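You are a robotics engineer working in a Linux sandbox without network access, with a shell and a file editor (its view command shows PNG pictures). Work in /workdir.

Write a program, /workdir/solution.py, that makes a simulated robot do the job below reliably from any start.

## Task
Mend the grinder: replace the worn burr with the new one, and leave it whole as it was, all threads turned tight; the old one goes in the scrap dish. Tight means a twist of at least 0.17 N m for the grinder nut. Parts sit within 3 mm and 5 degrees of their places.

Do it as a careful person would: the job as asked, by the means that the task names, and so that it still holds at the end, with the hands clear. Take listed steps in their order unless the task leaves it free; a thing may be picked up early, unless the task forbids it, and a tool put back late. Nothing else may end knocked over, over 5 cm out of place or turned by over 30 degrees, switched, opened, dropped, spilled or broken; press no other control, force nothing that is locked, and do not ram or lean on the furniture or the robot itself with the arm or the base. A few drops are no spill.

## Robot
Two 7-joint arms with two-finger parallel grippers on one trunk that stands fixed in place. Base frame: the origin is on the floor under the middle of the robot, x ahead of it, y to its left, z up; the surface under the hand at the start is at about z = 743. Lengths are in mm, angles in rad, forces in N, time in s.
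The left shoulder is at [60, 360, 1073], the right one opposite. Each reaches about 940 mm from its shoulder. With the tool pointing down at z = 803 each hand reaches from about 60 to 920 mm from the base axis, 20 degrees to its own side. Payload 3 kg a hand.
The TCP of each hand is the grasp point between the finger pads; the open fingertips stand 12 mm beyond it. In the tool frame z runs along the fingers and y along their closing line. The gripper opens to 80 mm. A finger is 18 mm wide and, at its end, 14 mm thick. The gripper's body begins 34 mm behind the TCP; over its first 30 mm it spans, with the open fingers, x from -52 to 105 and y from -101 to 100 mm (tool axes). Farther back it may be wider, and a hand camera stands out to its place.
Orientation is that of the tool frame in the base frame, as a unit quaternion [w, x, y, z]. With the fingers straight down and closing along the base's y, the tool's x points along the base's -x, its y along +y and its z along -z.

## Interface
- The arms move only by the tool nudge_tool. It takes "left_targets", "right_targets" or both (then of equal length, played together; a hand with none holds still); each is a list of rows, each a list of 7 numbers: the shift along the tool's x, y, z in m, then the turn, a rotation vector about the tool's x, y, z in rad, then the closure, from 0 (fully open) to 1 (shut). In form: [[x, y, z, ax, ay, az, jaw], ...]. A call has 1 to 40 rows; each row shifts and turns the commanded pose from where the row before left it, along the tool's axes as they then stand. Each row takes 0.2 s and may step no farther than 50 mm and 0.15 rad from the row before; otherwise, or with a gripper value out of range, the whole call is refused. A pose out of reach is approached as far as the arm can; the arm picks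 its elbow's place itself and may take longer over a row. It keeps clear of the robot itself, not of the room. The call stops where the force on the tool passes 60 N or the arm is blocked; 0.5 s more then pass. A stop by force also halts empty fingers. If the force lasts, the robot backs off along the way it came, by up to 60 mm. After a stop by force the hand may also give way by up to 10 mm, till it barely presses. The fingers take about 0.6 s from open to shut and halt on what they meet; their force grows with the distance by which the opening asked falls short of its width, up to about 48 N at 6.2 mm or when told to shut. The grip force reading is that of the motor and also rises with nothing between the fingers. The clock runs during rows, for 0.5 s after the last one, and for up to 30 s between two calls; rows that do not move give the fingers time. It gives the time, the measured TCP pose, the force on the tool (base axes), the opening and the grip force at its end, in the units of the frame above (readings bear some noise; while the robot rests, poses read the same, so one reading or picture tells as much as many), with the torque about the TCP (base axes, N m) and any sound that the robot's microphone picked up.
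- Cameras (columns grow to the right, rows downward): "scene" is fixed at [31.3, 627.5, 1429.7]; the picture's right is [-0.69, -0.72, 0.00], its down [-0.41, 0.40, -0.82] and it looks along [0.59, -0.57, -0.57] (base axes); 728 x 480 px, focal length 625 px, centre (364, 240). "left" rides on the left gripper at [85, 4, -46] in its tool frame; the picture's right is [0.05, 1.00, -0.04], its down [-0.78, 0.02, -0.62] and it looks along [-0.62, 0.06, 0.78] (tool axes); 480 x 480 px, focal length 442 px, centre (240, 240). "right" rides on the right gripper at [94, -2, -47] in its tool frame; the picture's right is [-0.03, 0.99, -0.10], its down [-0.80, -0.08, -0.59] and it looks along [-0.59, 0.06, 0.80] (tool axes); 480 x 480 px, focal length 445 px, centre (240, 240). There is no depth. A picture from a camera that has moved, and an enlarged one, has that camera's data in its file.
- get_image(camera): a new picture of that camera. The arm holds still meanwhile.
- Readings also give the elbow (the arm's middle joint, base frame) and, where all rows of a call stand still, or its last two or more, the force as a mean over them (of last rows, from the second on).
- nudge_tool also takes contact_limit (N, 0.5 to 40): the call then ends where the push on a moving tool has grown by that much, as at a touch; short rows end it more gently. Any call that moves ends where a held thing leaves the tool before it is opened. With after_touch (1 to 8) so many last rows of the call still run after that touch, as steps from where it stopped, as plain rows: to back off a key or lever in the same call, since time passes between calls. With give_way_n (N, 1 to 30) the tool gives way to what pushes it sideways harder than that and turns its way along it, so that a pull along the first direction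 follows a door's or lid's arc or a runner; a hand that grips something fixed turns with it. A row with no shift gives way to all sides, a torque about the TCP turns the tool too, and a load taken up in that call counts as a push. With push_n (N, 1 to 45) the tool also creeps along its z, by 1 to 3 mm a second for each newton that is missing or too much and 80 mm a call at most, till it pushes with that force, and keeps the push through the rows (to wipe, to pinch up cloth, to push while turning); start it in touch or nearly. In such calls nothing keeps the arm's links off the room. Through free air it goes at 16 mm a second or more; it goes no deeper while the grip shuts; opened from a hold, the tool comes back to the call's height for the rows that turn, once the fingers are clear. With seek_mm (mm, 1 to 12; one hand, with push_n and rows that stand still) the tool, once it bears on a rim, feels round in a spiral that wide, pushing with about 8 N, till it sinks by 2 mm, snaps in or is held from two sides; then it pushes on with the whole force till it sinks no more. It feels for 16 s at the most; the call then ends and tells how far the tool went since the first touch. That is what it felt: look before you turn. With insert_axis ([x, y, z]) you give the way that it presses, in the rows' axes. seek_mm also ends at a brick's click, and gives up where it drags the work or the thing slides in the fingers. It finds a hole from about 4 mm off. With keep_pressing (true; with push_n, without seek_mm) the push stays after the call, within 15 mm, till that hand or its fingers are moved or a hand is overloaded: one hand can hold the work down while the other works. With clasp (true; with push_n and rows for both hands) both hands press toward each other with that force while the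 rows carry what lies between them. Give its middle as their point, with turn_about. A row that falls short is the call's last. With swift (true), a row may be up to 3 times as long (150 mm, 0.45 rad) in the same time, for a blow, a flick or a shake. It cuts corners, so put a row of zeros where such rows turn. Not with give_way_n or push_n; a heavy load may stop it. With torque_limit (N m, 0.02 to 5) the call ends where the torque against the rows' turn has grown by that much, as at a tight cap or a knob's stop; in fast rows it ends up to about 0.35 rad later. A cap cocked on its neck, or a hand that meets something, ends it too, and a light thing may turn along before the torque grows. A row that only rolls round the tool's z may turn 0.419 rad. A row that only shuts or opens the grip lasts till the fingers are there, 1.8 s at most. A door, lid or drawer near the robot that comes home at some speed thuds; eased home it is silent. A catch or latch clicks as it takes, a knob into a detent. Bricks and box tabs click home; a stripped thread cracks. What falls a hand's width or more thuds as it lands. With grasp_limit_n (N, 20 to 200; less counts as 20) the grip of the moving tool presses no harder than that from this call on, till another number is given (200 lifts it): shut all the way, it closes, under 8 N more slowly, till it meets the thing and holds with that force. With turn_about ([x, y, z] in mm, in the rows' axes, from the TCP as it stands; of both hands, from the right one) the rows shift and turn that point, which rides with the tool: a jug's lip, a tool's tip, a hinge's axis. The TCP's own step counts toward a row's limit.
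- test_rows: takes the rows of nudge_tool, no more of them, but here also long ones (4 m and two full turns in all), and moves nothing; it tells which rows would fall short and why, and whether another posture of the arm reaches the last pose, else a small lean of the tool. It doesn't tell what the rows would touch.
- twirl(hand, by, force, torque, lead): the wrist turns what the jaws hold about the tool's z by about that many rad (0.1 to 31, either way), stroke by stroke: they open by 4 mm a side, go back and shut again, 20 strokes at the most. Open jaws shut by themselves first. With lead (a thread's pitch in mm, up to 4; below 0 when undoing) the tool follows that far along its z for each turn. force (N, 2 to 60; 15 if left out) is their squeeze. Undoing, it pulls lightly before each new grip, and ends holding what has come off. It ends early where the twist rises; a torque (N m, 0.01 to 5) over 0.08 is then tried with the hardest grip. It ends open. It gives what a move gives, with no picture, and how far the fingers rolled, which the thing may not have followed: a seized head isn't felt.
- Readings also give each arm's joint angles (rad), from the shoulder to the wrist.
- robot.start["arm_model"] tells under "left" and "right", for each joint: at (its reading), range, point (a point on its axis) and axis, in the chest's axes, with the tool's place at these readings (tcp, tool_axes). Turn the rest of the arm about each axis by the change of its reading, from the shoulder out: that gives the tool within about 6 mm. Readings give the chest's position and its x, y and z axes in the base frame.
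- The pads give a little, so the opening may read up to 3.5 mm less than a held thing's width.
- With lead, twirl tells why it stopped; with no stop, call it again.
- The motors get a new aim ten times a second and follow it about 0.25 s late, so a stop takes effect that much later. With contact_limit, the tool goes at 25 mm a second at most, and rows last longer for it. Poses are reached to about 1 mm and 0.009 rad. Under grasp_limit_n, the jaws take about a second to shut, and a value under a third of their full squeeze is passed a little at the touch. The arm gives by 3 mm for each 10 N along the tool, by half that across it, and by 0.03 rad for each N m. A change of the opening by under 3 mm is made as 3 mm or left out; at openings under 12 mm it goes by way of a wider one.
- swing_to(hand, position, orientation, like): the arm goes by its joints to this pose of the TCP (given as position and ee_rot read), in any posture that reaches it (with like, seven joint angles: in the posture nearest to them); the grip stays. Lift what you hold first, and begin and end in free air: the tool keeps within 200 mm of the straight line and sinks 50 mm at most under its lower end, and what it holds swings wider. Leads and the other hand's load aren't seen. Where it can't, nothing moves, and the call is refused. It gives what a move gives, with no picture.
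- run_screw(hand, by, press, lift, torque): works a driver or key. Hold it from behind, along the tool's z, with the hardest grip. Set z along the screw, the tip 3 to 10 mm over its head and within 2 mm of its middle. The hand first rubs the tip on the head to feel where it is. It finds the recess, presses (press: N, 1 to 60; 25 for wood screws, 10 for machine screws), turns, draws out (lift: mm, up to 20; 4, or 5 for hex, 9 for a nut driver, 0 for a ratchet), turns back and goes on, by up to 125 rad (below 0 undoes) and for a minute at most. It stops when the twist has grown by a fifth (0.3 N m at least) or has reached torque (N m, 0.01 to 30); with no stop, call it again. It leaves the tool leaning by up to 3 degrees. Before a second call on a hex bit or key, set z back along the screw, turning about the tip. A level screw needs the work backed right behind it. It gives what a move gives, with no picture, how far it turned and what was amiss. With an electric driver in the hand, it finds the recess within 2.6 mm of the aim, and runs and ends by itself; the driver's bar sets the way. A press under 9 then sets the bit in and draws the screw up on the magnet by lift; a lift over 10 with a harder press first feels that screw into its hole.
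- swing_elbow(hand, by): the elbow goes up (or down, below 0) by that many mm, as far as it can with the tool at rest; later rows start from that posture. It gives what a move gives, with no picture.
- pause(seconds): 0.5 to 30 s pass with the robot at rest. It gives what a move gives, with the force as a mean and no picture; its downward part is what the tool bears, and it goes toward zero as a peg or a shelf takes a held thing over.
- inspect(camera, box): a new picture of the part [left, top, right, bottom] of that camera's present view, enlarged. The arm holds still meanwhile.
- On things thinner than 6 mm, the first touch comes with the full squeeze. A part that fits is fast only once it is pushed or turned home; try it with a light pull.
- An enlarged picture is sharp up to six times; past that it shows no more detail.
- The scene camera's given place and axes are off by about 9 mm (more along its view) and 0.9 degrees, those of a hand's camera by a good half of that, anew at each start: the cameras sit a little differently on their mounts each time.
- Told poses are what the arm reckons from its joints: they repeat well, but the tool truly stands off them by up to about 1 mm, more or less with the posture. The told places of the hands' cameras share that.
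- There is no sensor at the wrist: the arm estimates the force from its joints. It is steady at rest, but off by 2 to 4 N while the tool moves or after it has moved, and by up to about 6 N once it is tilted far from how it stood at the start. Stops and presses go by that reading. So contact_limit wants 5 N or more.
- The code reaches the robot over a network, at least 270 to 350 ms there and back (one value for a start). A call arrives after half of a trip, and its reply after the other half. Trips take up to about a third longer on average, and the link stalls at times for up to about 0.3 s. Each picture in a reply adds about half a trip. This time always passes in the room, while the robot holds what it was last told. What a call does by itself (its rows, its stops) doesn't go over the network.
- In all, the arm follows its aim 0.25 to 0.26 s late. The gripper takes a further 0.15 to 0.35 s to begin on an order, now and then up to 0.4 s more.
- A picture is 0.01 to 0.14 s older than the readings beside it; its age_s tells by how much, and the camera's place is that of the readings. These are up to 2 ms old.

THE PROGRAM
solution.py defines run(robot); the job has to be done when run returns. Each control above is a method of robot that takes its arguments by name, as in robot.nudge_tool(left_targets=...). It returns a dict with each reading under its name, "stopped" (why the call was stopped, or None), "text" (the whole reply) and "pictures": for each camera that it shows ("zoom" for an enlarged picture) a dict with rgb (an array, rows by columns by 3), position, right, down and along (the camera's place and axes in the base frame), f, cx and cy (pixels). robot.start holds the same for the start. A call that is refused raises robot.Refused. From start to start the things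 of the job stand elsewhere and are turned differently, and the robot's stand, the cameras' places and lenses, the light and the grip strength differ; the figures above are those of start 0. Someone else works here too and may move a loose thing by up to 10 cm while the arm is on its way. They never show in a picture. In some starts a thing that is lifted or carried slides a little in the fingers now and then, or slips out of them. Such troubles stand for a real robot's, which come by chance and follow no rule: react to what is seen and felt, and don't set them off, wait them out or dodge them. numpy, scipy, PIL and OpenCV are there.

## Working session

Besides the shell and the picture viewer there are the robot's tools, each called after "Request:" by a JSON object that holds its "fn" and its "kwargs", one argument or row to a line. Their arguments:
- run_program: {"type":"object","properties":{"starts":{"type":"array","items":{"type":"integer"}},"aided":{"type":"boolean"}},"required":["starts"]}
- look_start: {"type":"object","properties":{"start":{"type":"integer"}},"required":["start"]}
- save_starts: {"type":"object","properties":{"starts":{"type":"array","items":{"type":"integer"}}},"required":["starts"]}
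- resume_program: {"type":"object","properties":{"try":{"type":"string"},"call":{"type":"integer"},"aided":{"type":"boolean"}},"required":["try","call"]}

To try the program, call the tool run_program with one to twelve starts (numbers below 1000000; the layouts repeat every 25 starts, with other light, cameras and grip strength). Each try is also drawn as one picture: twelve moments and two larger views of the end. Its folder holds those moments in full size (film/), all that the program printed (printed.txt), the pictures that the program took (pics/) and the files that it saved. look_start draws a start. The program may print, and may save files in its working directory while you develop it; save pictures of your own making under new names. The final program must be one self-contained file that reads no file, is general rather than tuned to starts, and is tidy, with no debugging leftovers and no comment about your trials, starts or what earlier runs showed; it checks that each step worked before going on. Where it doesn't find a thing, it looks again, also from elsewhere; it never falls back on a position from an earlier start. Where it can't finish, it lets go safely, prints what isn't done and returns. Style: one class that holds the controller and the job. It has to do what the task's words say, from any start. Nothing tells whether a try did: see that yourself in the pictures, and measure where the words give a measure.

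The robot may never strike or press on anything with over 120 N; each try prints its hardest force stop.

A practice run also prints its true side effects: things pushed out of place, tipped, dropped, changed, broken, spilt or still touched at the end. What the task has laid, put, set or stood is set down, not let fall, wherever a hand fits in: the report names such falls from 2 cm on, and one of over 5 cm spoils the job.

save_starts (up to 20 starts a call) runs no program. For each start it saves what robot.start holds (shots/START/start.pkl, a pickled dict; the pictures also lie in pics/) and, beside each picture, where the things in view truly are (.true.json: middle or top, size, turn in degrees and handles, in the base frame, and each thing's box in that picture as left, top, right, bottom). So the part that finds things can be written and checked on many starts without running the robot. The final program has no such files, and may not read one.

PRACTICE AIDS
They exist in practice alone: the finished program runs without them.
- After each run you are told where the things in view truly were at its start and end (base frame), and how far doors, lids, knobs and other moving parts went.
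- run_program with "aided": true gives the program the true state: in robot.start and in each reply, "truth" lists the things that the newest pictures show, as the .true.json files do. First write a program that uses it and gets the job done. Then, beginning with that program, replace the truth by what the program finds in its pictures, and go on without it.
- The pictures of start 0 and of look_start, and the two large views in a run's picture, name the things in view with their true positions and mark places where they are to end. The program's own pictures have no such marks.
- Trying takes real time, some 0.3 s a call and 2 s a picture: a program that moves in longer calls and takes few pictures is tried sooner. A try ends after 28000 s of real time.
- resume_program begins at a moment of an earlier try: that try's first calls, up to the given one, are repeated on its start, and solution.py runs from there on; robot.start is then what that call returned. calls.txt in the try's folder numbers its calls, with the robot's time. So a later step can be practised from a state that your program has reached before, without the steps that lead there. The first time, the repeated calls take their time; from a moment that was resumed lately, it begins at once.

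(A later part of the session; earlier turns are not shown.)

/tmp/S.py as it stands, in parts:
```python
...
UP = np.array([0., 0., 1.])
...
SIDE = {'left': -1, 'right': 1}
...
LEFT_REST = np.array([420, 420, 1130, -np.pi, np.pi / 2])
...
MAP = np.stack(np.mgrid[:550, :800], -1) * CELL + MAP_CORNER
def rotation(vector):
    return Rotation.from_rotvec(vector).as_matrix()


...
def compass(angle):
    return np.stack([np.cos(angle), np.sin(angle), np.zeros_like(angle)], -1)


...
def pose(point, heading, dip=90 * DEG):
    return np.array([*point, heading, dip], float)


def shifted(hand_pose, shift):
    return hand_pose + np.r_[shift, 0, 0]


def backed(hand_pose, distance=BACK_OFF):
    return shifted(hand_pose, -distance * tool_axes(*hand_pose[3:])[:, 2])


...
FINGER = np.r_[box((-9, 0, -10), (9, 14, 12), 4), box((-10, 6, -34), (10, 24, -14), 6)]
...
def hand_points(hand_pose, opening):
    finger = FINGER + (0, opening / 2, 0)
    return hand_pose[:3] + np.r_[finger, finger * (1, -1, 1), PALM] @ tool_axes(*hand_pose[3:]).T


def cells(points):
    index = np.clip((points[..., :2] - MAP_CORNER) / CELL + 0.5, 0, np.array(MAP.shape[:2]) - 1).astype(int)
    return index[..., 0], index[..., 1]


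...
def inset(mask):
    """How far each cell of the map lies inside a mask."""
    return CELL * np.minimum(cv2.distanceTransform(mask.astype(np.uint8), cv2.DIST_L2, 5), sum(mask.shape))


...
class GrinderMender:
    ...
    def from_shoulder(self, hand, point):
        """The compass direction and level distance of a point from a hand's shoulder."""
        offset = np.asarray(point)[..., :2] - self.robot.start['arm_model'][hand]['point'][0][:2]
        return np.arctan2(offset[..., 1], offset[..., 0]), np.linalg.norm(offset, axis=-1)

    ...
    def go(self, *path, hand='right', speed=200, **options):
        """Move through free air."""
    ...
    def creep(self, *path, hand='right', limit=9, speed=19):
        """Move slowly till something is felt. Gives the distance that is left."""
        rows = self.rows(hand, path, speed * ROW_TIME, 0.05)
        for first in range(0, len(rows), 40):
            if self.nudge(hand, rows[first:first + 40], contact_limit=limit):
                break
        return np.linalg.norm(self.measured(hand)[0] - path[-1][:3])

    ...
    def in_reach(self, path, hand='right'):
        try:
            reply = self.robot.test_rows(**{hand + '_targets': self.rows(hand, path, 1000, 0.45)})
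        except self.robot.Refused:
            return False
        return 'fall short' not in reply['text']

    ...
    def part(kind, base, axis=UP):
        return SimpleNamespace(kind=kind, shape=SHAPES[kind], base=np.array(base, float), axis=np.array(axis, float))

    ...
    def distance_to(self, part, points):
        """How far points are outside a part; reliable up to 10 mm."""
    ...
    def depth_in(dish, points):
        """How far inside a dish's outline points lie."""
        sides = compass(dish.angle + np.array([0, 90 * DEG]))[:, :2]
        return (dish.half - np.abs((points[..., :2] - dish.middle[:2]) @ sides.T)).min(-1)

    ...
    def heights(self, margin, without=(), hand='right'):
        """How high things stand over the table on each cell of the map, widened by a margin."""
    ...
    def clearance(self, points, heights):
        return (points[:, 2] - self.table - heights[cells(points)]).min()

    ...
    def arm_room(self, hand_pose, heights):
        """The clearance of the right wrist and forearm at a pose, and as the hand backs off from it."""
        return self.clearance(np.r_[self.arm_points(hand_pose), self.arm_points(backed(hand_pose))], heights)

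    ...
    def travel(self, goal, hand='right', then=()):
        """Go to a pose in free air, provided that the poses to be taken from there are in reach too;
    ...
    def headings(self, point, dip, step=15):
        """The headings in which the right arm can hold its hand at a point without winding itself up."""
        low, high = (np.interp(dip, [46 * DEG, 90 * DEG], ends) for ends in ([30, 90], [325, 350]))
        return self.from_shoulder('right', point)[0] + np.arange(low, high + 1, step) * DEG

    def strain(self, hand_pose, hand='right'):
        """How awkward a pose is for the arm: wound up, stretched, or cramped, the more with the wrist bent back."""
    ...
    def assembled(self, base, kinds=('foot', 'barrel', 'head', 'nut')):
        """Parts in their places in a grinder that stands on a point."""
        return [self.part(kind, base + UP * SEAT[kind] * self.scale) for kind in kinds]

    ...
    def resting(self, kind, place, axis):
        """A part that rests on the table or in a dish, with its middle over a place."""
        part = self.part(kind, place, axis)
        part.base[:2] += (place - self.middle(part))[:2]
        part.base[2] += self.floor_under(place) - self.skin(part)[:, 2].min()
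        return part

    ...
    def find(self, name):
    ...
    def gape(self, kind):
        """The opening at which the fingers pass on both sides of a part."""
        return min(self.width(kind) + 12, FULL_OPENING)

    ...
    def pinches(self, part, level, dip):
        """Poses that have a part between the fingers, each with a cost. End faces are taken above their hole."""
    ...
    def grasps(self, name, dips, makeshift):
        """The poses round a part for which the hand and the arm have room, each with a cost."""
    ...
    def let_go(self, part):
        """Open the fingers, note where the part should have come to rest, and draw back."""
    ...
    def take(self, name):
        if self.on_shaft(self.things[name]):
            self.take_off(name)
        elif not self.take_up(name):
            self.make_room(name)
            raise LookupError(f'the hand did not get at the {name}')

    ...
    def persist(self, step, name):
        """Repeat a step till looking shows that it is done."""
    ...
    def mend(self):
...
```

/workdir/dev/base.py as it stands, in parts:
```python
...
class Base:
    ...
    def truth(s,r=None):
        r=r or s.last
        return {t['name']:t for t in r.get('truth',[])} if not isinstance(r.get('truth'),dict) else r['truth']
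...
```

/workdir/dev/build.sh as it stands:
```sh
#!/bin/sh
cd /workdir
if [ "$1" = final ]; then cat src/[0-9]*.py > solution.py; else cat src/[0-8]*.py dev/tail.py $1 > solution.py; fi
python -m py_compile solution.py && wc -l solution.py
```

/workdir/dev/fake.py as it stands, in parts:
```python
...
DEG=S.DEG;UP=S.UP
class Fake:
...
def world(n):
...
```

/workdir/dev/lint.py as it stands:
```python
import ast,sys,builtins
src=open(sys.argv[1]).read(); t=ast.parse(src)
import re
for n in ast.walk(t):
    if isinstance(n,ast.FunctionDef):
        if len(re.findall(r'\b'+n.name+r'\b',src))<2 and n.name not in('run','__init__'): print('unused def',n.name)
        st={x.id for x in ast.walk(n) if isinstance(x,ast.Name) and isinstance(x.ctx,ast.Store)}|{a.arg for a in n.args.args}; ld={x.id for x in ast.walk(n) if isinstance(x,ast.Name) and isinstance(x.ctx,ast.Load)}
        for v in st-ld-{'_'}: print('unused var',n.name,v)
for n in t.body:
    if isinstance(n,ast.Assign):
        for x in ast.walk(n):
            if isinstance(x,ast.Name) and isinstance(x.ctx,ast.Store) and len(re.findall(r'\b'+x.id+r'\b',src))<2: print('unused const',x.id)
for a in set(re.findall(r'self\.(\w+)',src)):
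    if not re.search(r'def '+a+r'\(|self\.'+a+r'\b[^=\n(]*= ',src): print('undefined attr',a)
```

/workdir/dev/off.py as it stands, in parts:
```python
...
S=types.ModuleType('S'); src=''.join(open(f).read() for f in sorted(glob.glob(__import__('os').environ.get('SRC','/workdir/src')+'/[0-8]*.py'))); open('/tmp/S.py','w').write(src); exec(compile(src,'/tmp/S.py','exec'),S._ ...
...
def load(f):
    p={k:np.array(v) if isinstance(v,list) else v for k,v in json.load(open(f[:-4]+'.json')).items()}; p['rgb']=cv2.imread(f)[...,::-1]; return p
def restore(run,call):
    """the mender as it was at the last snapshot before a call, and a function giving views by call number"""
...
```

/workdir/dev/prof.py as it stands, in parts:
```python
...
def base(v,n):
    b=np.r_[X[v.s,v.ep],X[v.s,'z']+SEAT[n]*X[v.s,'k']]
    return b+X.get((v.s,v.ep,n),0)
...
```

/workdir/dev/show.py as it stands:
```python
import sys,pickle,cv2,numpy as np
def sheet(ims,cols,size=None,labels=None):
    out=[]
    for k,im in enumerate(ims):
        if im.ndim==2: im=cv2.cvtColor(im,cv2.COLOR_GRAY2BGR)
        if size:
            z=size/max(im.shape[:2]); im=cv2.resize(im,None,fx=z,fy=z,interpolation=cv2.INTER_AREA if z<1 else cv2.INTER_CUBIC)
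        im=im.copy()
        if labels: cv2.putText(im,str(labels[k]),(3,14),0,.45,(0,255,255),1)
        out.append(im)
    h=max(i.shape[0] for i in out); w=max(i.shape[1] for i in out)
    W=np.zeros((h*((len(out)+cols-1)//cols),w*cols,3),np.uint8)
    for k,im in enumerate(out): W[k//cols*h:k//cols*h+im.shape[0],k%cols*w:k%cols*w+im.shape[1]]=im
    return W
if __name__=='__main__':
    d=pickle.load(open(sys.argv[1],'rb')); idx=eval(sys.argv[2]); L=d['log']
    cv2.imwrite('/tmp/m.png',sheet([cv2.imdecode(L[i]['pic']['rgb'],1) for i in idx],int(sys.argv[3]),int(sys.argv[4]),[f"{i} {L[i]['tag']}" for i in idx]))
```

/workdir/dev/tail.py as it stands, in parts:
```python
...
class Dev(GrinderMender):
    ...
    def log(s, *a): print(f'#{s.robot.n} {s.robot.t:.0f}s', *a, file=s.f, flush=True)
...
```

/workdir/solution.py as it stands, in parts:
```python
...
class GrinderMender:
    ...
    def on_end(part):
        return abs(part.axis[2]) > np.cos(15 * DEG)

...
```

Request:
{"fn": "run_program", "kwargs": {
  "starts": [182,157,132,107,164,139,161,136],
  "aided": true
}}

```text
start 182: the program ran to its end; ended at 851 s after 352 calls; force stops 0; side effects: none; picture: runs/058_start182/film.png
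truly, at the start (base frame, mm): grinder foot middle [477.0, 57.0, 824.0], turned -114.0 degrees; burr middle [317.0, 22.0, 761.0], turned -19.0 degrees; grinder barrel middle [477.0, 57.0, 813.0], turned -114.0 degrees; grinder head middle [477.0, 57.0, 871.0], turned -114.0 degrees; grinder nut middle [477.0, 57.0, 900.0], turned 96.0 degrees; mill scrap top [515.0, 201.0, 752.0], turned -75.0 degrees; box leaflet middle [878.0, -322.0, 879.0], turned -81.0 degrees; scrap dish middle [515.0, 201.0, 754.0], turned -75.0 degrees; grinder leaflet middle [779.0, 107.0, 879.0], turned -84.0 degrees
truly, at the end (base frame, mm): grinder foot middle [479.0, 54.0, 824.0], turned -115.0 degrees; grinder barrel middle [479.0, 52.0, 813.0], turned -106.0 degrees; grinder head middle [479.0, 53.0, 871.0], turned -106.0 degrees; grinder nut middle [479.0, 54.0, 899.0], turned -175.0 degrees; worn burr middle [518.0, 202.0, 761.0], turned -73.0 degrees; mill scrap top [515.0, 201.0, 752.0], turned -75.0 degrees; spares dish middle [345.0, 26.0, 754.0], turned -81.0 degrees; scrap dish middle [515.0, 201.0, 754.0], turned -75.0 degrees; grinder leaflet middle [779.0, 107.0, 879.0], turned -84.0 degrees
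The grinder is mended.

start 157: the program ran to its end; ended at 888 s after 371 calls; force stops 0; side effects: none; picture: runs/058_start157/film.png
truly, at the start (base frame, mm): grinder foot middle [477.0, 57.0, 824.0], turned -114.0 degrees; burr middle [317.0, 22.0, 761.0], turned -19.0 degrees; grinder barrel middle [477.0, 57.0, 813.0], turned -114.0 degrees; grinder head middle [477.0, 57.0, 871.0], turned -114.0 degrees; grinder nut middle [477.0, 57.0, 900.0], turned 96.0 degrees; grinder leaflet middle [779.0, 107.0, 879.0], turned -84.0 degrees; scrap dish middle [515.0, 201.0, 754.0], turned -75.0 degrees; box leaflet middle [878.0, -322.0, 879.0], turned -81.0 degrees
truly, at the end (base frame, mm): grinder foot middle [480.0, 55.0, 824.0], turned -115.0 degrees; grinder barrel middle [480.0, 55.0, 813.0], turned -109.0 degrees; grinder head middle [480.0, 55.0, 871.0], turned -104.0 degrees; grinder nut middle [480.0, 55.0, 899.0], turned -147.0 degrees; worn burr middle [518.0, 202.0, 761.0], turned -75.0 degrees; mill scrap top [515.0, 201.0, 752.0], turned -75.0 degrees; spares dish middle [346.0, 26.0, 754.0], turned -81.0 degrees; scrap dish middle [515.0, 201.0, 754.0], turned -75.0 degrees; grinder leaflet middle [779.0, 107.0, 879.0], turned -84.0 degrees
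Trying again: the barrel slipped out of the fingers.
The grinder is mended.

start 132: the program ran to its end; ended at 929 s after 399 calls; force stops 0; side effects: none; picture: runs/058_start132/film.png
truly, at the start (base frame, mm): grinder foot middle [477.0, 57.0, 824.0], turned -114.0 degrees; burr middle [317.0, 22.0, 761.0], turned -19.0 degrees; grinder barrel middle [477.0, 57.0, 813.0], turned -114.0 degrees; grinder head middle [477.0, 57.0, 871.0], turned -114.0 degrees; grinder nut middle [477.0, 57.0, 900.0], turned 96.0 degrees; mill scrap top [515.0, 201.0, 752.0], turned -75.0 degrees; box leaflet middle [878.0, -322.0, 879.0], turned -81.0 degrees; scrap dish middle [515.0, 201.0, 754.0], turned -75.0 degrees; grinder leaflet middle [779.0, 107.0, 879.0], turned -84.0 degrees
truly, at the end (base frame, mm): grinder foot middle [476.0, 53.0, 824.0], turned -114.0 degrees; grinder barrel middle [477.0, 53.0, 813.0], turned -106.0 degrees; grinder head middle [477.0, 53.0, 871.0], turned -89.0 degrees; grinder nut middle [476.0, 53.0, 899.0], turned -177.0 degrees; worn burr middle [512.0, 204.0, 761.0], turned -81.0 degrees; mill scrap top [515.0, 201.0, 752.0], turned -75.0 degrees; spares dish middle [346.0, 26.0, 754.0], turned -81.0 degrees; scrap dish middle [515.0, 201.0, 754.0], turned -75.0 degrees; grinder leaflet middle [779.0, 107.0, 879.0], turned -84.0 degrees
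Trying again: the head sticks on the shaft.
The grinder is mended.

start 107: the program ran to its end; ended at 832 s after 351 calls; force stops 0; side effects: none; picture: runs/058_start107/film.png
truly, at the start (base frame, mm): grinder foot middle [477.0, 57.0, 824.0], turned -114.0 degrees; burr middle [317.0, 22.0, 761.0], turned -19.0 degrees; grinder barrel middle [477.0, 57.0, 813.0], turned -114.0 degrees; grinder head middle [477.0, 57.0, 871.0], turned -114.0 degrees; grinder nut middle [477.0, 57.0, 900.0], turned 96.0 degrees; mill scrap top [515.0, 201.0, 752.0], turned -75.0 degrees; grinder leaflet middle [779.0, 107.0, 879.0], turned -84.0 degrees; scrap dish middle [515.0, 201.0, 754.0], turned -75.0 degrees
truly, at the end (base frame, mm): grinder foot middle [479.0, 55.0, 824.0], turned -114.0 degrees; grinder barrel middle [478.0, 54.0, 813.0], turned -102.0 degrees; grinder head middle [479.0, 55.0, 871.0], turned -98.0 degrees; grinder nut middle [479.0, 55.0, 899.0], turned 170.0 degrees; worn burr middle [515.0, 202.0, 761.0], turned -74.0 degrees; mill scrap top [515.0, 201.0, 752.0], turned -75.0 degrees; spares dish middle [346.0, 26.0, 754.0], turned -81.0 degrees; scrap dish middle [515.0, 201.0, 754.0], turned -75.0 degrees
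The grinder is mended.

start 164: the program ran to its end; ended at 942 s after 386 calls; force stops 0; side effects: none; picture: runs/058_start164/film.png
truly, at the start (base frame, mm): grinder foot middle [713.0, -97.0, 811.0], turned -3.0 degrees; burr middle [525.0, -7.0, 746.0], turned -18.0 degrees; grinder barrel middle [713.0, -97.0, 799.0], turned -3.0 degrees; grinder head middle [713.0, -97.0, 859.0], turned -3.0 degrees; grinder nut middle [713.0, -97.0, 887.0], turned -3.0 degrees; mill scrap top [699.0, 134.0, 737.0], turned -19.0 degrees; scrap dish middle [699.0, 134.0, 739.0], turned -19.0 degrees; spares dish middle [543.0, -27.0, 739.0], turned -36.0 degrees
truly, at the end (base frame, mm): grinder foot middle [714.0, -100.0, 811.0], turned -6.0 degrees; grinder barrel middle [714.0, -99.0, 799.0], turned -3.0 degrees; grinder head middle [715.0, -99.0, 859.0], turned 3.0 degrees; grinder nut middle [714.0, -100.0, 887.0], turned 28.0 degrees; worn burr middle [698.0, 132.0, 746.0], turned -22.0 degrees; mill scrap top [699.0, 134.0, 737.0], turned -19.0 degrees; spares dish middle [543.0, -27.0, 739.0], turned -36.0 degrees
Trying again: the head slipped out of the fingers.
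The grinder is mended.

start 139: the program ran to its end; ended at 1451 s after 609 calls; force stops 0; side effects: none; picture: runs/058_start139/film.png
truly, at the start (base frame, mm): grinder foot middle [713.0, -97.0, 811.0], turned -3.0 degrees; burr middle [525.0, -7.0, 746.0], turned -18.0 degrees; grinder barrel middle [713.0, -97.0, 799.0], turned -3.0 degrees; grinder head middle [713.0, -97.0, 859.0], turned -3.0 degrees; grinder nut middle [713.0, -97.0, 887.0], turned -3.0 degrees; mill scrap top [699.0, 134.0, 737.0], turned -19.0 degrees; spares dish middle [544.0, -27.0, 739.0], turned -36.0 degrees; scrap dish middle [699.0, 134.0, 739.0], turned -19.0 degrees
truly, at the end (base frame, mm): grinder foot middle [717.0, -102.0, 811.0], turned -3.0 degrees; grinder barrel middle [718.0, -103.0, 799.0], turned 4.0 degrees; grinder head middle [718.0, -102.0, 859.0], turned 5.0 degrees; grinder nut middle [717.0, -102.0, 887.0], turned 25.0 degrees; worn burr middle [696.0, 129.0, 746.0], turned -17.0 degrees; mill scrap top [699.0, 134.0, 737.0], turned -19.0 degrees; spares dish middle [543.0, -27.0, 739.0], turned -36.0 degrees
Trying again: the nut slipped out of the fingers.
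Trying again: the fingers missed the nut.
Trying again: the nut slipped out of the fingers.
Trying again: the nut slipped out of the fingers.
Trying again: the nut slipped out of the fingers.
The grinder is mended.

start 161: the program ran to its end; ended at 861 s after 354 calls; force stops 0; side effects: none; picture: runs/058_start161/film.png
truly, at the start (base frame, mm): grinder foot middle [514.0, -139.0, 813.0], turned -116.0 degrees; burr middle [384.0, -16.0, 744.0], turned -72.0 degrees; grinder barrel middle [514.0, -139.0, 801.0], turned -116.0 degrees; grinder head middle [514.0, -139.0, 864.0], turned -116.0 degrees; grinder nut middle [514.0, -139.0, 895.0], turned 177.0 degrees; scrap dish middle [552.0, 15.0, 736.0], turned -97.0 degrees
truly, at the end (base frame, mm): grinder foot middle [515.0, -141.0, 813.0], turned -117.0 degrees; grinder barrel middle [516.0, -142.0, 801.0], turned -108.0 degrees; grinder head middle [515.0, -142.0, 864.0], turned -108.0 degrees; grinder nut middle [515.0, -141.0, 894.0], turned -65.0 degrees; worn burr middle [550.0, 12.0, 744.0], turned -59.0 degrees; mill scrap top [552.0, 15.0, 734.0], turned -97.0 degrees; scrap dish middle [552.0, 15.0, 736.0], turned -97.0 degrees; spares dish middle [412.0, -21.0, 736.0], turned -107.0 degrees
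The grinder is mended.

start 136: the program ran to its end; ended at 960 s after 401 calls; force stops 0; side effects: none; picture: runs/058_start136/film.png
truly, at the start (base frame, mm): grinder foot middle [514.0, -140.0, 813.0], turned -116.0 degrees; burr middle [384.0, -16.0, 744.0], turned -72.0 degrees; grinder barrel middle [514.0, -140.0, 801.0], turned -116.0 degrees; grinder head middle [514.0, -140.0, 864.0], turned -116.0 degrees; grinder nut middle [514.0, -140.0, 895.0], turned 177.0 degrees; mill scrap top [552.0, 15.0, 734.0], turned -97.0 degrees
truly, at the end (base frame, mm): grinder foot middle [515.0, -144.0, 813.0], turned -118.0 degrees; grinder barrel middle [515.0, -143.0, 801.0], turned -110.0 degrees; grinder head middle [516.0, -144.0, 864.0], turned -111.0 degrees; grinder nut middle [515.0, -144.0, 894.0], turned -103.0 degrees; worn burr middle [549.0, 13.0, 744.0], turned -57.0 degrees; mill scrap top [552.0, 15.0, 734.0], turned -97.0 degrees; spares dish middle [412.0, -21.0, 736.0], turned -107.0 degrees; scrap dish middle [552.0, 15.0, 736.0], turned -97.0 degrees
Trying again: the nut is not where it was.
The grinder is mended.
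```

```bash
cd /workdir && cp data/solution_v9.py solution.py; for r in runs/058_*; do echo -n "${r: -3} "; grep -B1 'pick new burr' $r/log.txt | grep grip | sed 's/ J \[[^]]*\]//; s/ Tz [-0-9.]*//' | cut -c1-140; grep -c 'TRUE spares' $r/log.txt; done
```

```text
107 #186 470s       . close_on>grip r 1 [318.0  21.6  28.4] [101  32] e [ 0.5 -0.1 -0.1] F [-0.9  2.3  2.1] op 35.9 
0
132 #187 470s       . close_on>grip r 1 [317.0  21.2  29.0] [101  32] e [-0.4 -0.5  0.5] F [ 2.2 -1.3  0.6] op 36.0 
0
136 #191 483s       . close_on>grip r 1 [384.8 -16.0  29.4] [197  38] e [ 0.4 -0.4  0.4] F [ 1.3 -2.0  4.3] op 39.0 
0
139 #193 510s       . close_on>grip r 1 [524.9  -6.7  27.6] [277  26] e [ 0.1 -0.3 -0.2] F [1.5 0.0 1.2] op 36.5 
0
157 #205 501s       . close_on>grip r 1 [317.6  21.2  28.1] [101  32] e [ 0.1 -0.9 -0.4] F [-1.1 -1.1 -0.9] op 36.0 
0
161 #188 475s       . close_on>grip r 1 [384.6 -15.4  28.7] [197  38] e [ 0.3 -0.3 -0.3] F [-0.5  3.3 -0.2] op 39.5 
0
164 #192 496s       . close_on>grip r 1 [524.9  -7.5  29.7] [97 38] e [-0.4 -0.1  0.7] F [-1.0  1.9  3.4] op 36.5 
0
182 #187 474s       . close_on>grip r 1 [316.3  21.4  28.4] [101  32] e [-0.7  0.0 -0.1] F [ 1.4 -1.3  4.1] op 35.9 
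0
```

```bash
cd /workdir; sed -n 41,80p dev/fake.py; nproc; python - <<'EOF'
import json,glob,numpy as np
for n in range(25):
    T={}
    for k in range(n,200,25):
        for f in glob.glob(f'/workdir/shots/{k}/pics/*.true.json'):
            d=json.load(open(f)); d=d if isinstance(d,list) else d.get('things',d)
            for t in d: T[t['name']]=t
    g=np.array(T['grinder foot']['centre'][:2]) if 'grinder foot' in T else None
    print(n,g,*[(k[:3],(np.array(T[k].get('centre',T[k].get('top'))[:2])-g).astype(int).tolist()) for k in ('burr','mill scrap') if k in T and g is not None],end=' | ')
EOF
```

```text
def world(n):
    T={}
    for f in glob.glob(f'/workdir/shots/{n}/pics/*.true.json')+glob.glob(f'/workdir/shots/{n+25}/pics/*.true.json'):
        for t in json.load(open(f))['things']: T[t['name']]=t
    r=Fake(pickle.load(open(f'/workdir/shots/{n}/start.pkl','rb'))); m=r.m=M(r); f=T['grinder foot']; m.out=[]
    m.table=f['foot_top_z'][0]; m.scale=f['size'][2]/161; G=np.r_[f['centre'][:2],m.table]
    m.things={p.kind:p for p in m.assembled(G)}; m.things['worn burr']=m.part('burr',G+UP*21*m.scale)
    m.truth={'new burr':m.part('burr',np.r_[T['burr']['centre'][:2],m.table+4])}
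    T.setdefault('scrap dish',dict(centre=G+[110,110,0],size=[98,103],yaw=0)); T.setdefault('spares dish',dict(centre=T['burr']['centre'],size=[98,103],yaw=0))
    for k in ('scrap dish','spares dish'): m.dishes[k]=types.SimpleNamespace(middle=np.r_[T[k]['centre'][:2],m.table],half=np.array(T[k]['size'][:2])/2+2,angle=T[k]['yaw']*DEG)
    L=T.get('grinder leaflet') or T.get('box leaflet') or dict(yaw=-90,centre=[max(800,G[0]+120,T['scrap dish']['centre'][0]+90)+100,0],size=[0,200])
    nn=S.compass((L['yaw']+90)*DEG)[:2]; beyond=S.MAP@nn-(nn@L['centre'][:2]-L['size'][1]/2)
    m.ground=np.clip(1.5*beyond,0,290).astype(np.float32); m.top=(beyond<5)&(beyond>-490)&(S.MAP[...,1]<280)&(S.MAP[...,1]>-700)
    return m
if __name__=='__main__':
    for n in eval(sys.argv[1]):
        m=world(n); t=time.time(); m.mend(); print(n,m.things['foot'].base[:2],f"sim {m.state['time_s']:.0f} cpu {time.time()-t:.0f}",' | '.join(m.out))
2
0 [401.  62.] ('bur', [-11, 142]) ('mil', [148, 70]) | 1 [500. -80.] ('bur', [1, 121]) ('mil', [188, 102]) | 2 [ 584. -170.] ('bur', [-213, 147]) ('mil', [9, 146]) | 3 [ 531. -129.] ('bur', [-76, 144]) ('mil', [164, -52]) | 4 [585. -84.] ('bur', [-163, 77]) ('mil', [101, 143]) | 5 [433.  46.] ('bur', [-6, 126]) ('mil', [148, 44]) | 6 [764. -15.] ('bur', [-307, 17]) ('mil', [-149, -18]) | 7 [477.  57.] ('bur', [-160, -35]) ('mil', [38, 144]) | 8 [435. -60.] ('bur', [-85, 201]) ('mil', [100, 183]) | 9 [658. -89.] ('bur', [-93, 138]) ('mil', [115, 113]) | 10 [501.  32.] ('bur', [-100, 106]) ('mil', [57, 191]) | 11 [ 514. -139.] ('bur', [-129, 123]) ('mil', [38, 154]) | 12 [513.  28.] ('bur', [-177, 67]) ('mil', [8, 115]) | 13 [ 347. -161.] ('bur', [38, 161]) ('mil', [173, 12]) | 14 [713. -97.] ('bur', [-188, 90]) ('mil', [-14, 231]) | 15 [579.  74.] ('bur',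 [-119, 4]) ('mil', [106, 46]) | 16 [714.  -8.] ('bur', [-210, 47]) ('mil', [30, 140]) | 17 [ 554. -223.] ('bur', [-142, 242]) ('mil', [16, 165]) | 18 [505. -95.] ('bur', [-130, 149]) | 19 [ 533. -114.] ('bur', [-54, 221]) ('mil', [112, 96]) | 20 [587. -62.] ('bur', [-189, 133]) ('mil', [94, 189]) | 21 [598. -31.] ('bur', [80, 170]) ('mil', [113, -65]) | 22 [560.  25.] ('bur', [-20, 169]) ('mil', [138, 116]) | 23 [458. -43.] ('bur', [-63, 142]) ('mil', [174, 101]) | 24 [534. -74.] ('bur', [-114, 105]) ('mil', [105, 158]) | 
```

```bash
cd /workdir/dev && cat > fuzz.py <<'EOF'
"""planner on shuffled layouts, with a rough reach limit"""
from fake import *
import io,contextlib
def test_rows(s,**k):
    h='left' if 'left_targets' in k else 'right'; p,R,_=s.P[h]; rows=k[h+'_targets']; assert len(rows)<=40
    for r in rows:
        p=p+R@r[:3]*1000; R=R@S.rotation(r[3:6])
        if np.linalg.norm(p-207*R[:,2]-[60,-360*S.SIDE[h],1073])>np.interp(np.degrees(np.arcsin(-R[2,2].clip(-1,1))),[20,50],[780,795]): return dict(text='would fall short')
    return dict(text='ok')
Fake.test_rows=test_rows
def shuffled(seed):
    rng=np.random.default_rng(seed); m=world(seed%25)
    while True:
        G=np.r_[rng.uniform(340,770),rng.uniform(-230,80),m.table]
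        A,B=(G+rng.uniform(112,hi)*S.compass(rng.uniform(a,b)*DEG) for a,b,hi in((55,200,290),(-35,190,235)))
        nn=S.compass(rng.uniform(-22,22)*DEG); far=max(P@nn for P in (G,A,B))+rng.uniform(75,220)
        if np.linalg.norm(A-B)>130 and min(P@nn for P in (G,A,B))>far-430 and max(A[1],B[1])<225 and min(A[0],B[0])>330 and max(np.hypot(P[0]-60,P[1]+360) for P in (G,A,B))<820: break
    m.things={p.kind:p for p in m.assembled(G)}; m.things['worn burr']=m.part('burr',G+UP*21*m.scale)
    for k,P in (('spares dish',A),('scrap dish',B)): m.dishes[k]=types.SimpleNamespace(middle=P,half=rng.uniform(49,54,2),angle=rng.uniform(0,1.57))
    d=m.dishes['spares dish']; room=d.half-3-19.5*m.scale
    m.truth={'new burr':m.part('burr',A+UP*4+(rng.uniform(-1,1,2)*room)@S.compass(d.angle+np.array([0,90*DEG])))}
    beyond=S.MAP@nn[:2]-far
    m.ground=np.clip(1.5*beyond,0,290).astype(np.float32); m.top=(beyond<5)&(beyond>-490)&(S.MAP[...,1]<290)&(S.MAP[...,1]>-700)
    return m
if __name__=='__main__':
    for n in eval(sys.argv[1]):
        m=shuffled(n); t=time.time(); o=io.StringIO(); b=m.truth['new burr'].base.copy()
        with contextlib.redirect_stdout(o): m.mend()
        txt=o.getvalue().strip().split('\n'); G=m.things['foot'].base
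        print(n,'OK' if txt==['The grinder is mended.'] else 'ODD',len(m.out),G[:2].astype(int),(b-G)[:2].astype(int),(m.dishes['scrap dish'].middle-G)[:2].astype(int),f"sim {m.state['time_s']:.0f} cpu {time.time()-t:.0f}",*[x[:70] for x in dict.fromkeys(txt)][:4] if len(txt)>1 or 'mended' not in txt[0] else '',flush=True)
EOF
export OMP_NUM_THREADS=1 OPENBLAS_NUM_THREADS=1; (timeout 560 python fuzz.py 'range(0,200,2)' > /tmp/f0.txt 2>&1 &  timeout 560 python fuzz.py 'range(1,200,2)' > /tmp/f1.txt 2>&1; wait); cat /tmp/f0.txt /tmp/f1.txt | awk '{print $2,$3}' | sort | uniq -c; grep -hv OK /tmp/f0.txt /tmp/f1.txt | cut -c1-300
```

```text
      1 ODD 8
     57 OK 12
      2 OK 14
52 ODD 8 [604 -51] [146 191] [-179   -9] sim 425 cpu 108 Trying again: the hand did not get at the new burr. Giving up: it did not work in several tries. Not done: put on the new 
```

```bash
cd /workdir/dev && cat > f52.py <<'EOF'
from fuzz import *
m=shuffled(52); m.things={'foot':m.things['foot'],'new burr':m.truth['new burr']}; p=m.things['new burr']
print('depth',m.depth_in(m.dishes['spares dish'],p.base),'wall',S.inset(m.ground<=0)[S.cells(p.base)],'reach',m.from_shoulder('right',p.base))
g=sorted(m.grasps('new burr',S.ALL_DIPS,True),key=S.RATING)
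def st(x): return int(np.linalg.norm(S.backed(x,207)[:3]-[60,-360,1073]))
print(len(g),[(round(float(c),1),int((x[3]-m.from_shoulder('right',x)[0])/DEG),round(x[4]/DEG),st(x),st(S.backed(x))) for c,x in g[:10]])
EOF
python f52.py
```

```text
depth 23.220319195115476 wall 49.968994 reach (np.float64(0.62608702222069), np.float64(852.4919828930252))
25 [(9.1, 180, 100, 823, 804), (9.5, 164, 100, 824, 805), (10.2, 149, 100, 828, 811), (11.0, 339, 75, 809, 785), (11.1, 135, 100, 834, 819), (11.5, 324, 75, 816, 794), (12.3, 309, 75, 826, 808), (12.3, 119, 100, 841, 829), (13.5, 294, 75, 838, 825), (13.6, 164, 90, 858, 852)]
```

```bash
cd /workdir; cat > dev/x_reach.py <<'EOF'

def RESUME(m):
    m.go(LEFT_REST, hand='left')
    m.table = 735
    for x, y in ((713, -97), (660, -225), (700, -225), (745, -225), (340, 80), (340, -230)):
        waist = np.array([x, y, m.table + 76.]); b, d = m.from_shoulder('left', waist)
        ok = [t for t in (-10, 6, 14, 22, 30, 38, 46, 62, 78, 94, 110) if m.in_reach([shifted(backed(pose(waist, b - t * DEG, 3 * DEG), 90), UP * 150), backed(pose(waist, b - t * DEG, 3 * DEG), 90), pose(waist, b - t * DEG, 3 * DEG)], 'left')]
        print('left', x, y, round(d), ok)
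    for d in (830, 850, 870, 890, 910):
        p = np.r_[60 + d * np.cos(.65), -360 + d * np.sin(.65), m.table + 27]; out = []
        for w, dip in ((180, 90), (180, 100), (180, 110), (180, 120), (345, 75), (335, 60), (325, 46), (49, 60), (30, 46), (30, 38), (30, 26)):
            g = pose(p, .65 + w * DEG, dip * DEG); e = pose([500, -50, 1050], *g[3:])
            if m.in_reach([e, backed(g), g] + [g + (0, 0, 0, 0, 7 * DEG)] * (dip > 95)): out.append(f'{w}/{dip}')
        print('right', d, *out)
EOF
dev/build.sh dev/x_reach.py
```

```text
1644 solution.py
```

Request:
{"fn": "run_program", "kwargs": {
  "starts": [14],
  "aided": true
}}

```text
start 14: the program ran to its end; ended at 50 s after 122 calls; force stops 0; side effects: none; picture: runs/059_start14/film.png
truly, at the start (base frame, mm): grinder foot middle [713.0, -97.0, 811.0], turned -3.0 degrees; burr middle [525.0, -7.0, 746.0], turned -18.0 degrees; grinder barrel middle [713.0, -97.0, 799.0], turned -3.0 degrees; grinder head middle [713.0, -97.0, 859.0], turned -3.0 degrees; grinder nut middle [713.0, -97.0, 887.0], turned -3.0 degrees; mill scrap top [699.0, 134.0, 737.0], turned -19.0 degrees; scrap dish middle [699.0, 134.0, 739.0], turned -19.0 degrees; spares dish middle [544.0, -27.0, 739.0], turned -36.0 degrees
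truly, at the end (base frame, mm): grinder foot middle [713.0, -97.0, 811.0], turned -3.0 degrees; burr middle [525.0, -7.0, 746.0], turned -18.0 degrees; grinder barrel middle [713.0, -97.0, 799.0], turned -3.0 degrees; grinder head middle [713.0, -97.0, 859.0], turned -3.0 degrees; grinder nut middle [713.0, -97.0, 887.0], turned -3.0 degrees; mill scrap top [699.0, 134.0, 737.0], turned -19.0 degrees; spares dish middle [544.0, -27.0, 739.0], turned -36.0 degrees
left 713 -97 797 [14, 22, 30, 38, 46, 62]
left 660 -225 838 [6, 14, 22, 30, 38, 46, 62]
left 700 -225 867 [6, 14, 22, 30, 38, 46]
left 745 -225 901 [6, 14, 22, 30]
left 340 80 396 [38, 46, 62, 78, 94, 110]
left 340 -230 653 [6, 14, 22, 30, 38, 46, 62, 78, 94]
right 830 180/100 180/110 180/120 345/75 335/60 325/46 49/60 30/46 30/38 30/26
right 850 180/110 180/120 335/60 325/46 49/60 30/46 30/38 30/26
right 870 180/120 335/60 325/46 30/46 30/38 30/26
right 890 30/38 30/26
right 910
```

```bash
cd /workdir && cp data/solution_v9.py solution.py
```

```text
(no output)
```

```bash
cd /workdir && python - <<'EOF'
import glob
def sub(pat, a, b):
    f = glob.glob(pat)[0]; s = open(f).read(); assert s.count(a) == 1, (f, a, s.count(a)); open(f, 'w').write(s.replace(a, b))
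sub('src/60_*', '''                if lift <= slack and self.distance_to(part, hand).min() > 1.5 and self.arm_room(grasp, far) > 0:
                    crowded = self.clearance(hand[2 * len(FINGER):], far) < 3
                    yield cost + extra + self.strain(grasp) + 0.25 * lift + crowded, grasp
''', '''                low_enough = lift <= slack + 4 * makeshift
                if low_enough and self.distance_to(part, hand).min() > 1.5 and self.arm_room(grasp, far) > 0:
                    crowded = self.clearance(hand[2 * len(FINGER):], far) < 3
                    yield cost + extra + self.strain(grasp) + 0.25 * lift + 15 * (lift > slack) + crowded, grasp
''')
sub('src/80_*', '''        spots = [(0, dish.middle)]
''', '''        bearing, distance = self.from_shoulder('right', dish.middle)
        spots = [(0, dish.middle - compass(bearing) * np.clip(distance - FAR_REACH, 0, 20))]
''')
sub('src/00_*', "USUAL_ELBOW_SWING = 30 * DEG\n", "USUAL_ELBOW_SWING = 30 * DEG\nFAR_REACH = 840\n")
EOF
cd dev; export OMP_NUM_THREADS=1; (python cover3.py > /tmp/c3.txt & python f52.py; wait); cat /tmp/c3.txt; cd ..
cat > dev/x_high.py <<'EOF'

def RESUME(m):
    m.persist(m.prepare, 'new burr'); m.persist(m.lay_aside, 'nut')
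    dish = m.dishes['scrap dish']
    for corner in ([1, 1], [-1, 1]):
        spot = dish.middle + (np.array(corner) * (dish.half - [21, 24])) @ compass(dish.angle + np.array([0, 90 * DEG]))
        m.find('nut'); m.take('nut')
        for heading in m.headings(spot, 90 * DEG)[4:]:
            at = pose(spot + UP * 27, heading)
            if m.travel(shifted(at, UP * 30), then=[at]):
                m.creep(at); m.let_go(m.resting('nut', spot, UP)); break
        m.dropped.add('nut'); m.log('PLACED')
        m.persist(m.lay_aside, 'nut')
        print('nut out of the dish:', m.depth_in(dish, m.things['nut'].base) < 0)
EOF
dev/build.sh dev/x_high.py
```

```text
depth 23.220319195115476 wall 49.968994 reach (np.float64(0.62608702222069), np.float64(852.4919828930252))
59 [(9.1, 180, 100, 823, 804), (9.5, 164, 100, 824, 805), (10.2, 149, 100, 828, 811), (11.0, 339, 75, 809, 785), (11.1, 135, 100, 834, 819), (11.5, 324, 75, 816, 794), (12.3, 309, 75, 826, 808), (12.3, 119, 100, 841, 829), (13.5, 294, 75, 838, 825), (13.6, 164, 90, 858, 852)]
nut out side 23 | nut out end 22 | nut in side 24 | nut in end 16 | head out side 25 | head out end 24 | head in side 24 | head in end 24 | worn burr out side 25 | worn burr out end 25 | worn burr in side 25 | worn burr in end 25
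1647 solution.py
```

Request:
{"fn": "run_program", "kwargs": {
  "starts": [2,11,23,5],
  "aided": true
}}

```text
start 2: the program ran to its end; ended at 438 s after 170 calls; force stops 0; side effects: none; picture: runs/060_start2/film.png
truly, at the start (base frame, mm): grinder foot middle [584.0, -170.0, 817.0], turned -107.0 degrees; burr middle [371.0, -23.0, 751.0], turned 140.0 degrees; grinder barrel middle [584.0, -170.0, 805.0], turned -107.0 degrees; grinder head middle [584.0, -170.0, 866.0], turned -107.0 degrees; grinder nut middle [584.0, -170.0, 894.0], turned -107.0 degrees; mill scrap top [593.0, -24.0, 741.0], turned -140.0 degrees; scrap dish middle [593.0, -24.0, 743.0], turned -140.0 degrees
truly, at the end (base frame, mm): grinder foot middle [585.0, -171.0, 817.0], turned -107.0 degrees; burr middle [371.0, -23.0, 751.0], turned 140.0 degrees; grinder barrel middle [584.0, -171.0, 805.0], turned -107.0 degrees; grinder nut middle [549.0, -400.0, 745.0], turned 121.0 degrees; mill scrap top [593.0, -24.0, 741.0], turned -140.0 degrees; box leaflet middle [784.0, -618.0, 864.0], turned -101.0 degrees; grinder leaflet middle [842.0, -198.0, 864.0], turned -95.0 degrees; scrap dish middle [593.0, -24.0, 743.0], turned -140.0 degrees; spares dish middle [396.0, -28.0, 743.0], turned -117.0 degrees
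nut out of the dish: True
nut out of the dish: True

start 11: the program ran to its end; ended at 436 s after 171 calls; force stops 0; side effects: none; picture: runs/060_start11/film.png
truly, at the start (base frame, mm): grinder foot middle [514.0, -139.0, 813.0], turned -116.0 degrees; burr middle [385.0, -16.0, 744.0], turned -72.0 degrees; grinder barrel middle [514.0, -139.0, 801.0], turned -116.0 degrees; grinder head middle [514.0, -139.0, 864.0], turned -116.0 degrees; grinder nut middle [514.0, -139.0, 895.0], turned 177.0 degrees; mill scrap top [552.0, 15.0, 734.0], turned -97.0 degrees
truly, at the end (base frame, mm): grinder foot middle [514.0, -140.0, 813.0], turned -117.0 degrees; grinder barrel middle [513.0, -142.0, 801.0], turned -116.0 degrees; grinder head middle [514.0, -141.0, 864.0], turned -116.0 degrees; grinder nut middle [670.0, -251.0, 739.0], turned -102.0 degrees; mill scrap top [552.0, 15.0, 734.0], turned -97.0 degrees; scrap dish middle [552.0, 15.0, 736.0], turned -97.0 degrees; grinder leaflet middle [908.0, -41.0, 858.0], turned -84.0 degrees; box leaflet middle [942.0, -469.0, 858.0], turned -86.0 degrees; spares dish middle [412.0, -21.0, 736.0], turned -107.0 degrees
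nut out of the dish: True
nut out of the dish: True

start 23: the program ran to its end; ended at 406 s after 167 calls; force stops 0; side effects: none; picture: runs/060_start23/film.png
truly, at the start (base frame, mm): grinder foot middle [458.0, -43.0, 828.0], turned -161.0 degrees; burr middle [395.0, 99.0, 762.0], turned -57.0 degrees; grinder barrel middle [458.0, -43.0, 816.0], turned -161.0 degrees; grinder head middle [458.0, -43.0, 876.0], turned -161.0 degrees; grinder nut middle [458.0, -43.0, 904.0], turned -161.0 degrees; mill scrap top [632.0, 58.0, 753.0], turned -11.0 degrees; scrap dish middle [632.0, 58.0, 755.0], turned -11.0 degrees; grinder leaflet middle [848.0, 60.0, 875.0], turned -80.0 degrees; spares dish middle [419.0, 106.0, 755.0], turned -62.0 degrees
truly, at the end (base frame, mm): grinder foot middle [458.0, -43.0, 828.0], turned -161.0 degrees; burr middle [395.0, 99.0, 762.0], turned -57.0 degrees; grinder barrel middle [458.0, -44.0, 816.0], turned -161.0 degrees; grinder head middle [458.0, -44.0, 876.0], turned -161.0 degrees; grinder nut middle [641.0, -130.0, 757.0], turned 86.0 degrees; mill scrap top [632.0, 58.0, 753.0], turned -11.0 degrees; scrap dish middle [632.0, 58.0, 755.0], turned -11.0 degrees; grinder leaflet middle [848.0, 60.0, 875.0], turned -80.0 degrees; spares dish middle [419.0, 106.0, 755.0], turned -62.0 degrees; box leaflet middle [949.0, -379.0, 875.0], turned -78.0 degrees
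nut out of the dish: True
nut out of the dish: True

start 5: the program ran to its end; ended at 352 s after 152 calls; force stops 0; side effects: none; picture: runs/060_start5/film.png
truly, at the start (base frame, mm): grinder foot middle [433.0, 46.0, 815.0], turned -160.0 degrees; burr middle [427.0, 172.0, 753.0], turned -108.0 degrees; grinder barrel middle [433.0, 46.0, 804.0], turned -160.0 degrees; grinder head middle [433.0, 46.0, 862.0], turned -160.0 degrees; grinder nut middle [433.0, 46.0, 891.0], turned 86.0 degrees; mill scrap top [581.0, 90.0, 744.0], turned -50.0 degrees; scrap dish middle [581.0, 90.0, 746.0], turned -50.0 degrees; grinder leaflet middle [856.0, 122.0, 877.0], turned -80.0 degrees; spares dish middle [417.0, 159.0, 746.0], turned -68.0 degrees
truly, at the end (base frame, mm): grinder foot middle [433.0, 46.0, 815.0], turned -159.0 degrees; burr middle [427.0, 172.0, 753.0], turned -108.0 degrees; grinder barrel middle [434.0, 45.0, 804.0], turned -159.0 degrees; grinder head middle [434.0, 45.0, 862.0], turned -159.0 degrees; grinder nut middle [586.0, 130.0, 751.0], turned 130.0 degrees; mill scrap top [581.0, 90.0, 744.0], turned -50.0 degrees; scrap dish middle [581.0, 90.0, 746.0], turned -50.0 degrees; spares dish middle [417.0, 159.0, 746.0], turned -68.0 degrees; grinder leaflet middle [856.0, 122.0, 877.0], turned -80.0 degrees
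Trying again: the hand did not get at the nut.
Trying again: the hand did not get at the nut.
Trying again: the hand did not get at the nut.
Trying again: the hand did not get at the nut.
Trying again: the hand did not get at the nut.
Trying again: the hand did not get at the nut.
Trying again: the hand did not get at the nut.
Trying again: the hand did not get at the nut.
Trying again: the hand did not get at the nut.
Trying again: the hand did not get at the nut.
Trying again: the hand did not get at the nut.
Trying again: the hand did not get at the nut.
Trying again: the hand did not get at the nut.
Trying again: the hand did not get at the nut.
Trying again: the hand did not get at the nut.
Trying again: the hand did not get at the nut.
Traceback (most recent call last):
  File "solution.py", line 1628, in run
    if 'RESUME' in globals(): RESUME(m)
                              ~~~~~~^^^
  File "solution.py", line 1646, in RESUME
    m.persist(m.lay_aside, 'nut')
    ~~~~~~~~~^^^^^^^^^^^^^^^^^^^^
  File "solution.py", line 1532, in persist
    raise RuntimeError('it did not work in several tries')
RuntimeError: it did not work in several tries
```

```bash
cd /workdir && cp data/solution_v9.py solution.py; for r in runs/060_*; do echo $r; awk '/PLACED/{f=1} f' $r/log.txt | grep -E 'PLACED|close_on>grip|!! lay|TRUE scrap|left the tool' | sed 's/ J \[[^]]*\]//; s/ Tz [-0-9.]*//; s/ e \[[^]]*\]//' | cut -c1-130; done
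```

```text
runs/060_start11
#122 326s PLACED
#130 337s       . close_on>grip r 1 [525.5  45.8  26.1] [221  90] F [ 1.8 -1.2  1.6] op 22.6 
#147 379s       . close_on>grip r 1 [ 671.7 -250.3   15.0] [190  90] F [ 0.7 -0.6  1.1] op 23.6 
#154 401s PLACED
#163 414s       . close_on>grip r 1 [519.6  -9.6  26.7] [217  90] F [ 0.0 -1.2  0.9] op 23.2 
runs/060_start2
#123 330s PLACED
#131 341s       . close_on>grip r 1 [592.2  14.0  26.3] [215  90] F [ 0.9 -0.8  1.0] op 21.9 
#147 379s       . close_on>grip r 1 [ 551.3 -400.5   14.4] [175  90] F [ 1.1 -1.0 -0.5] op 21.9 
#154 400s PLACED
#162 411s       . close_on>grip r 1 [553.6 -20.2  26.5] [215  90] F [-0.5 -0.9 -0.1] op 21.9 
runs/060_start23
#122 320s PLACED
#130 331s       . close_on>grip r 1 [615.5  94.1  26.9] [219  90] F [0.6 0.2 1.6] op 20.8 
#146 364s       . close_on>grip r 1 [ 639.4 -131.1   14.5] [202  90] F [-1.2 -0.9  1.8] op 22.1 
#152 376s PLACED
#160 386s       . close_on>grip r 1 [603.6  34.7  26.5] [201  90] F [ 1.6 -1.3  4.2] op 21.3 
runs/060_start5
#119 304s PLACED
#120 304s   !! lay_aside nut LookupError('the hand did not get at the nut') 
#123 311s   !! lay_aside nut LookupError('the hand did not get at the nut') 
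#126 318s   !! lay_aside nut LookupError('the hand did not get at the nut') 
#128 320s   !! lay_aside nut LookupError('the hand did not get at the nut') 
#130 323s   !! lay_aside nut LookupError('the hand did not get at the nut') 
#132 326s   !! lay_aside nut LookupError('the hand did not get at the nut') 
#134 328s   !! lay_aside nut LookupError('the hand did not get at the nut') 
#136 331s   !! lay_aside nut LookupError('the hand did not get at the nut') 
#138 334s   !! lay_aside nut LookupError('the hand did not get at the nut') 
#140 336s   !! lay_aside nut LookupError('the hand did not get at the nut') 
#142 339s   !! lay_aside nut LookupError('the hand did not get at the nut') 
#144 341s   !! lay_aside nut LookupError('the hand did not get at the nut') 
#146 344s   !! lay_aside nut LookupError('the hand did not get at the nut') 
#148 346s   !! lay_aside nut LookupError('the hand did not get at the nut') 
#150 349s   !! lay_aside nut LookupError('the hand did not get at the nut') 
#152 352s   !! lay_aside nut LookupError('the hand did not get at the nut') 
```

```bash
cd /workdir/dev && cat > r5.py <<'EOF'
from off import *
DEG=S.DEG
m,V=restore('060_start5',152); part=m.things['nut']; print(part.base-S.UP*m.table,part.axis,m.scale,m.table)
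near,far=(m.heights(g,['nut']) for g in (4,14))
for c,g in m.pinches(part,15,90*DEG):
    way=[S.hand_points(S.backed(g,b),m.gape('nut')) for b in (0,7,15,40,75)]
    lift=max(0,2.5-m.clearance(np.concatenate(way),near)); g[2]+=lift
    print((int(g[3]/DEG),round(float(lift),1),round(m.arm_room(g,far))),end=' ')
EOF
python r5.py
```

```text
[586.17 130.23   4.  ] [-0. -0.  1.] 0.9438195836405759 739.0599489118449
(132, 8.3, 54) (147, 8.3, 54) (162, 8.3, 54) (177, 8.3, 54) (192, 8.3, 54) (207, 8.3, 54) (222, 8.3, 54) (237, 8.3, 54) (252, 8.3, 54) (267, 8.3, 54) (282, 8.3, 54) (297, 8.3, 54) (312, 8.3, 54) (327, 8.3, 54) (342, 8.3, 54) (357, 8.3, 54) (372, 8.3, 54) (387, 8.3, 54) 
```

```bash
cd /workdir && python - <<'EOF'
import glob
def sub(pat, a, b):
    f = glob.glob(pat)[0]; s = open(f).read(); assert s.count(a) == 1, (f, a, s.count(a)); open(f, 'w').write(s.replace(a, b))
sub('src/60_*', '''        slack = {'burr': 12, 'nut': 4}.get(part.kind, 8) if self.on_end(part) else 8
''', '''        firm, utmost = LEEWAY[part.kind if self.on_end(part) else 'lying']
''')
sub('src/60_*', "low_enough = lift <= slack + 4 * makeshift", "low_enough = lift <= (utmost if makeshift else firm)")
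sub('src/60_*', "15 * (lift > slack)", "15 * (lift > firm)")
sub('src/00_*', '''# How much room is left beneath a travelling hand''', '''# How far above its grasp point a part can still be held: firmly, and as a makeshift.
LEEWAY = {'burr': (12, 14), 'barrel': (8, 12), 'head': (8, 12), 'nut': (4, 9.5), 'lying': (8, 12)}
# How much room is left beneath a travelling hand''')
EOF
cd dev; python - <<'EOF'
from off import *
m,V=restore('060_start5',152); print(len(list(m.grasps('nut',S.ALL_DIPS,True))), len(list(m.grasps('nut',S.ALL_DIPS,False))))
EOF
export OMP_NUM_THREADS=1; (python fuzz.py '[52,3]' & python fuzz.py '[7,14,16]'; wait) | cut -c1-200; cd ..
dev/build.sh final && python dev/lint.py solution.py; cp solution.py data/solution_v10.py && rm -rf data/src_v10 && cp -r src data/src_v10
```

```text
54 0
7 OK 12 [ 345 -170] [  5 218] [130 -88] sim 540 cpu 17
14 OK 12 [540 -52] [111 223] [-124  145] sim 569 cpu 18
16 OK 12 [583 -96] [-18 160] [162 -94] sim 553 cpu 19
52 ODD 14 [604 -51] [146 191] [-179   -9] sim 650 cpu 57 Trying again: the hand did not get at the new burr. The grinder is mended.
3 OK 12 [462 -28] [-20 211] [-111   -7] sim 557 cpu 16
1572 solution.py
```

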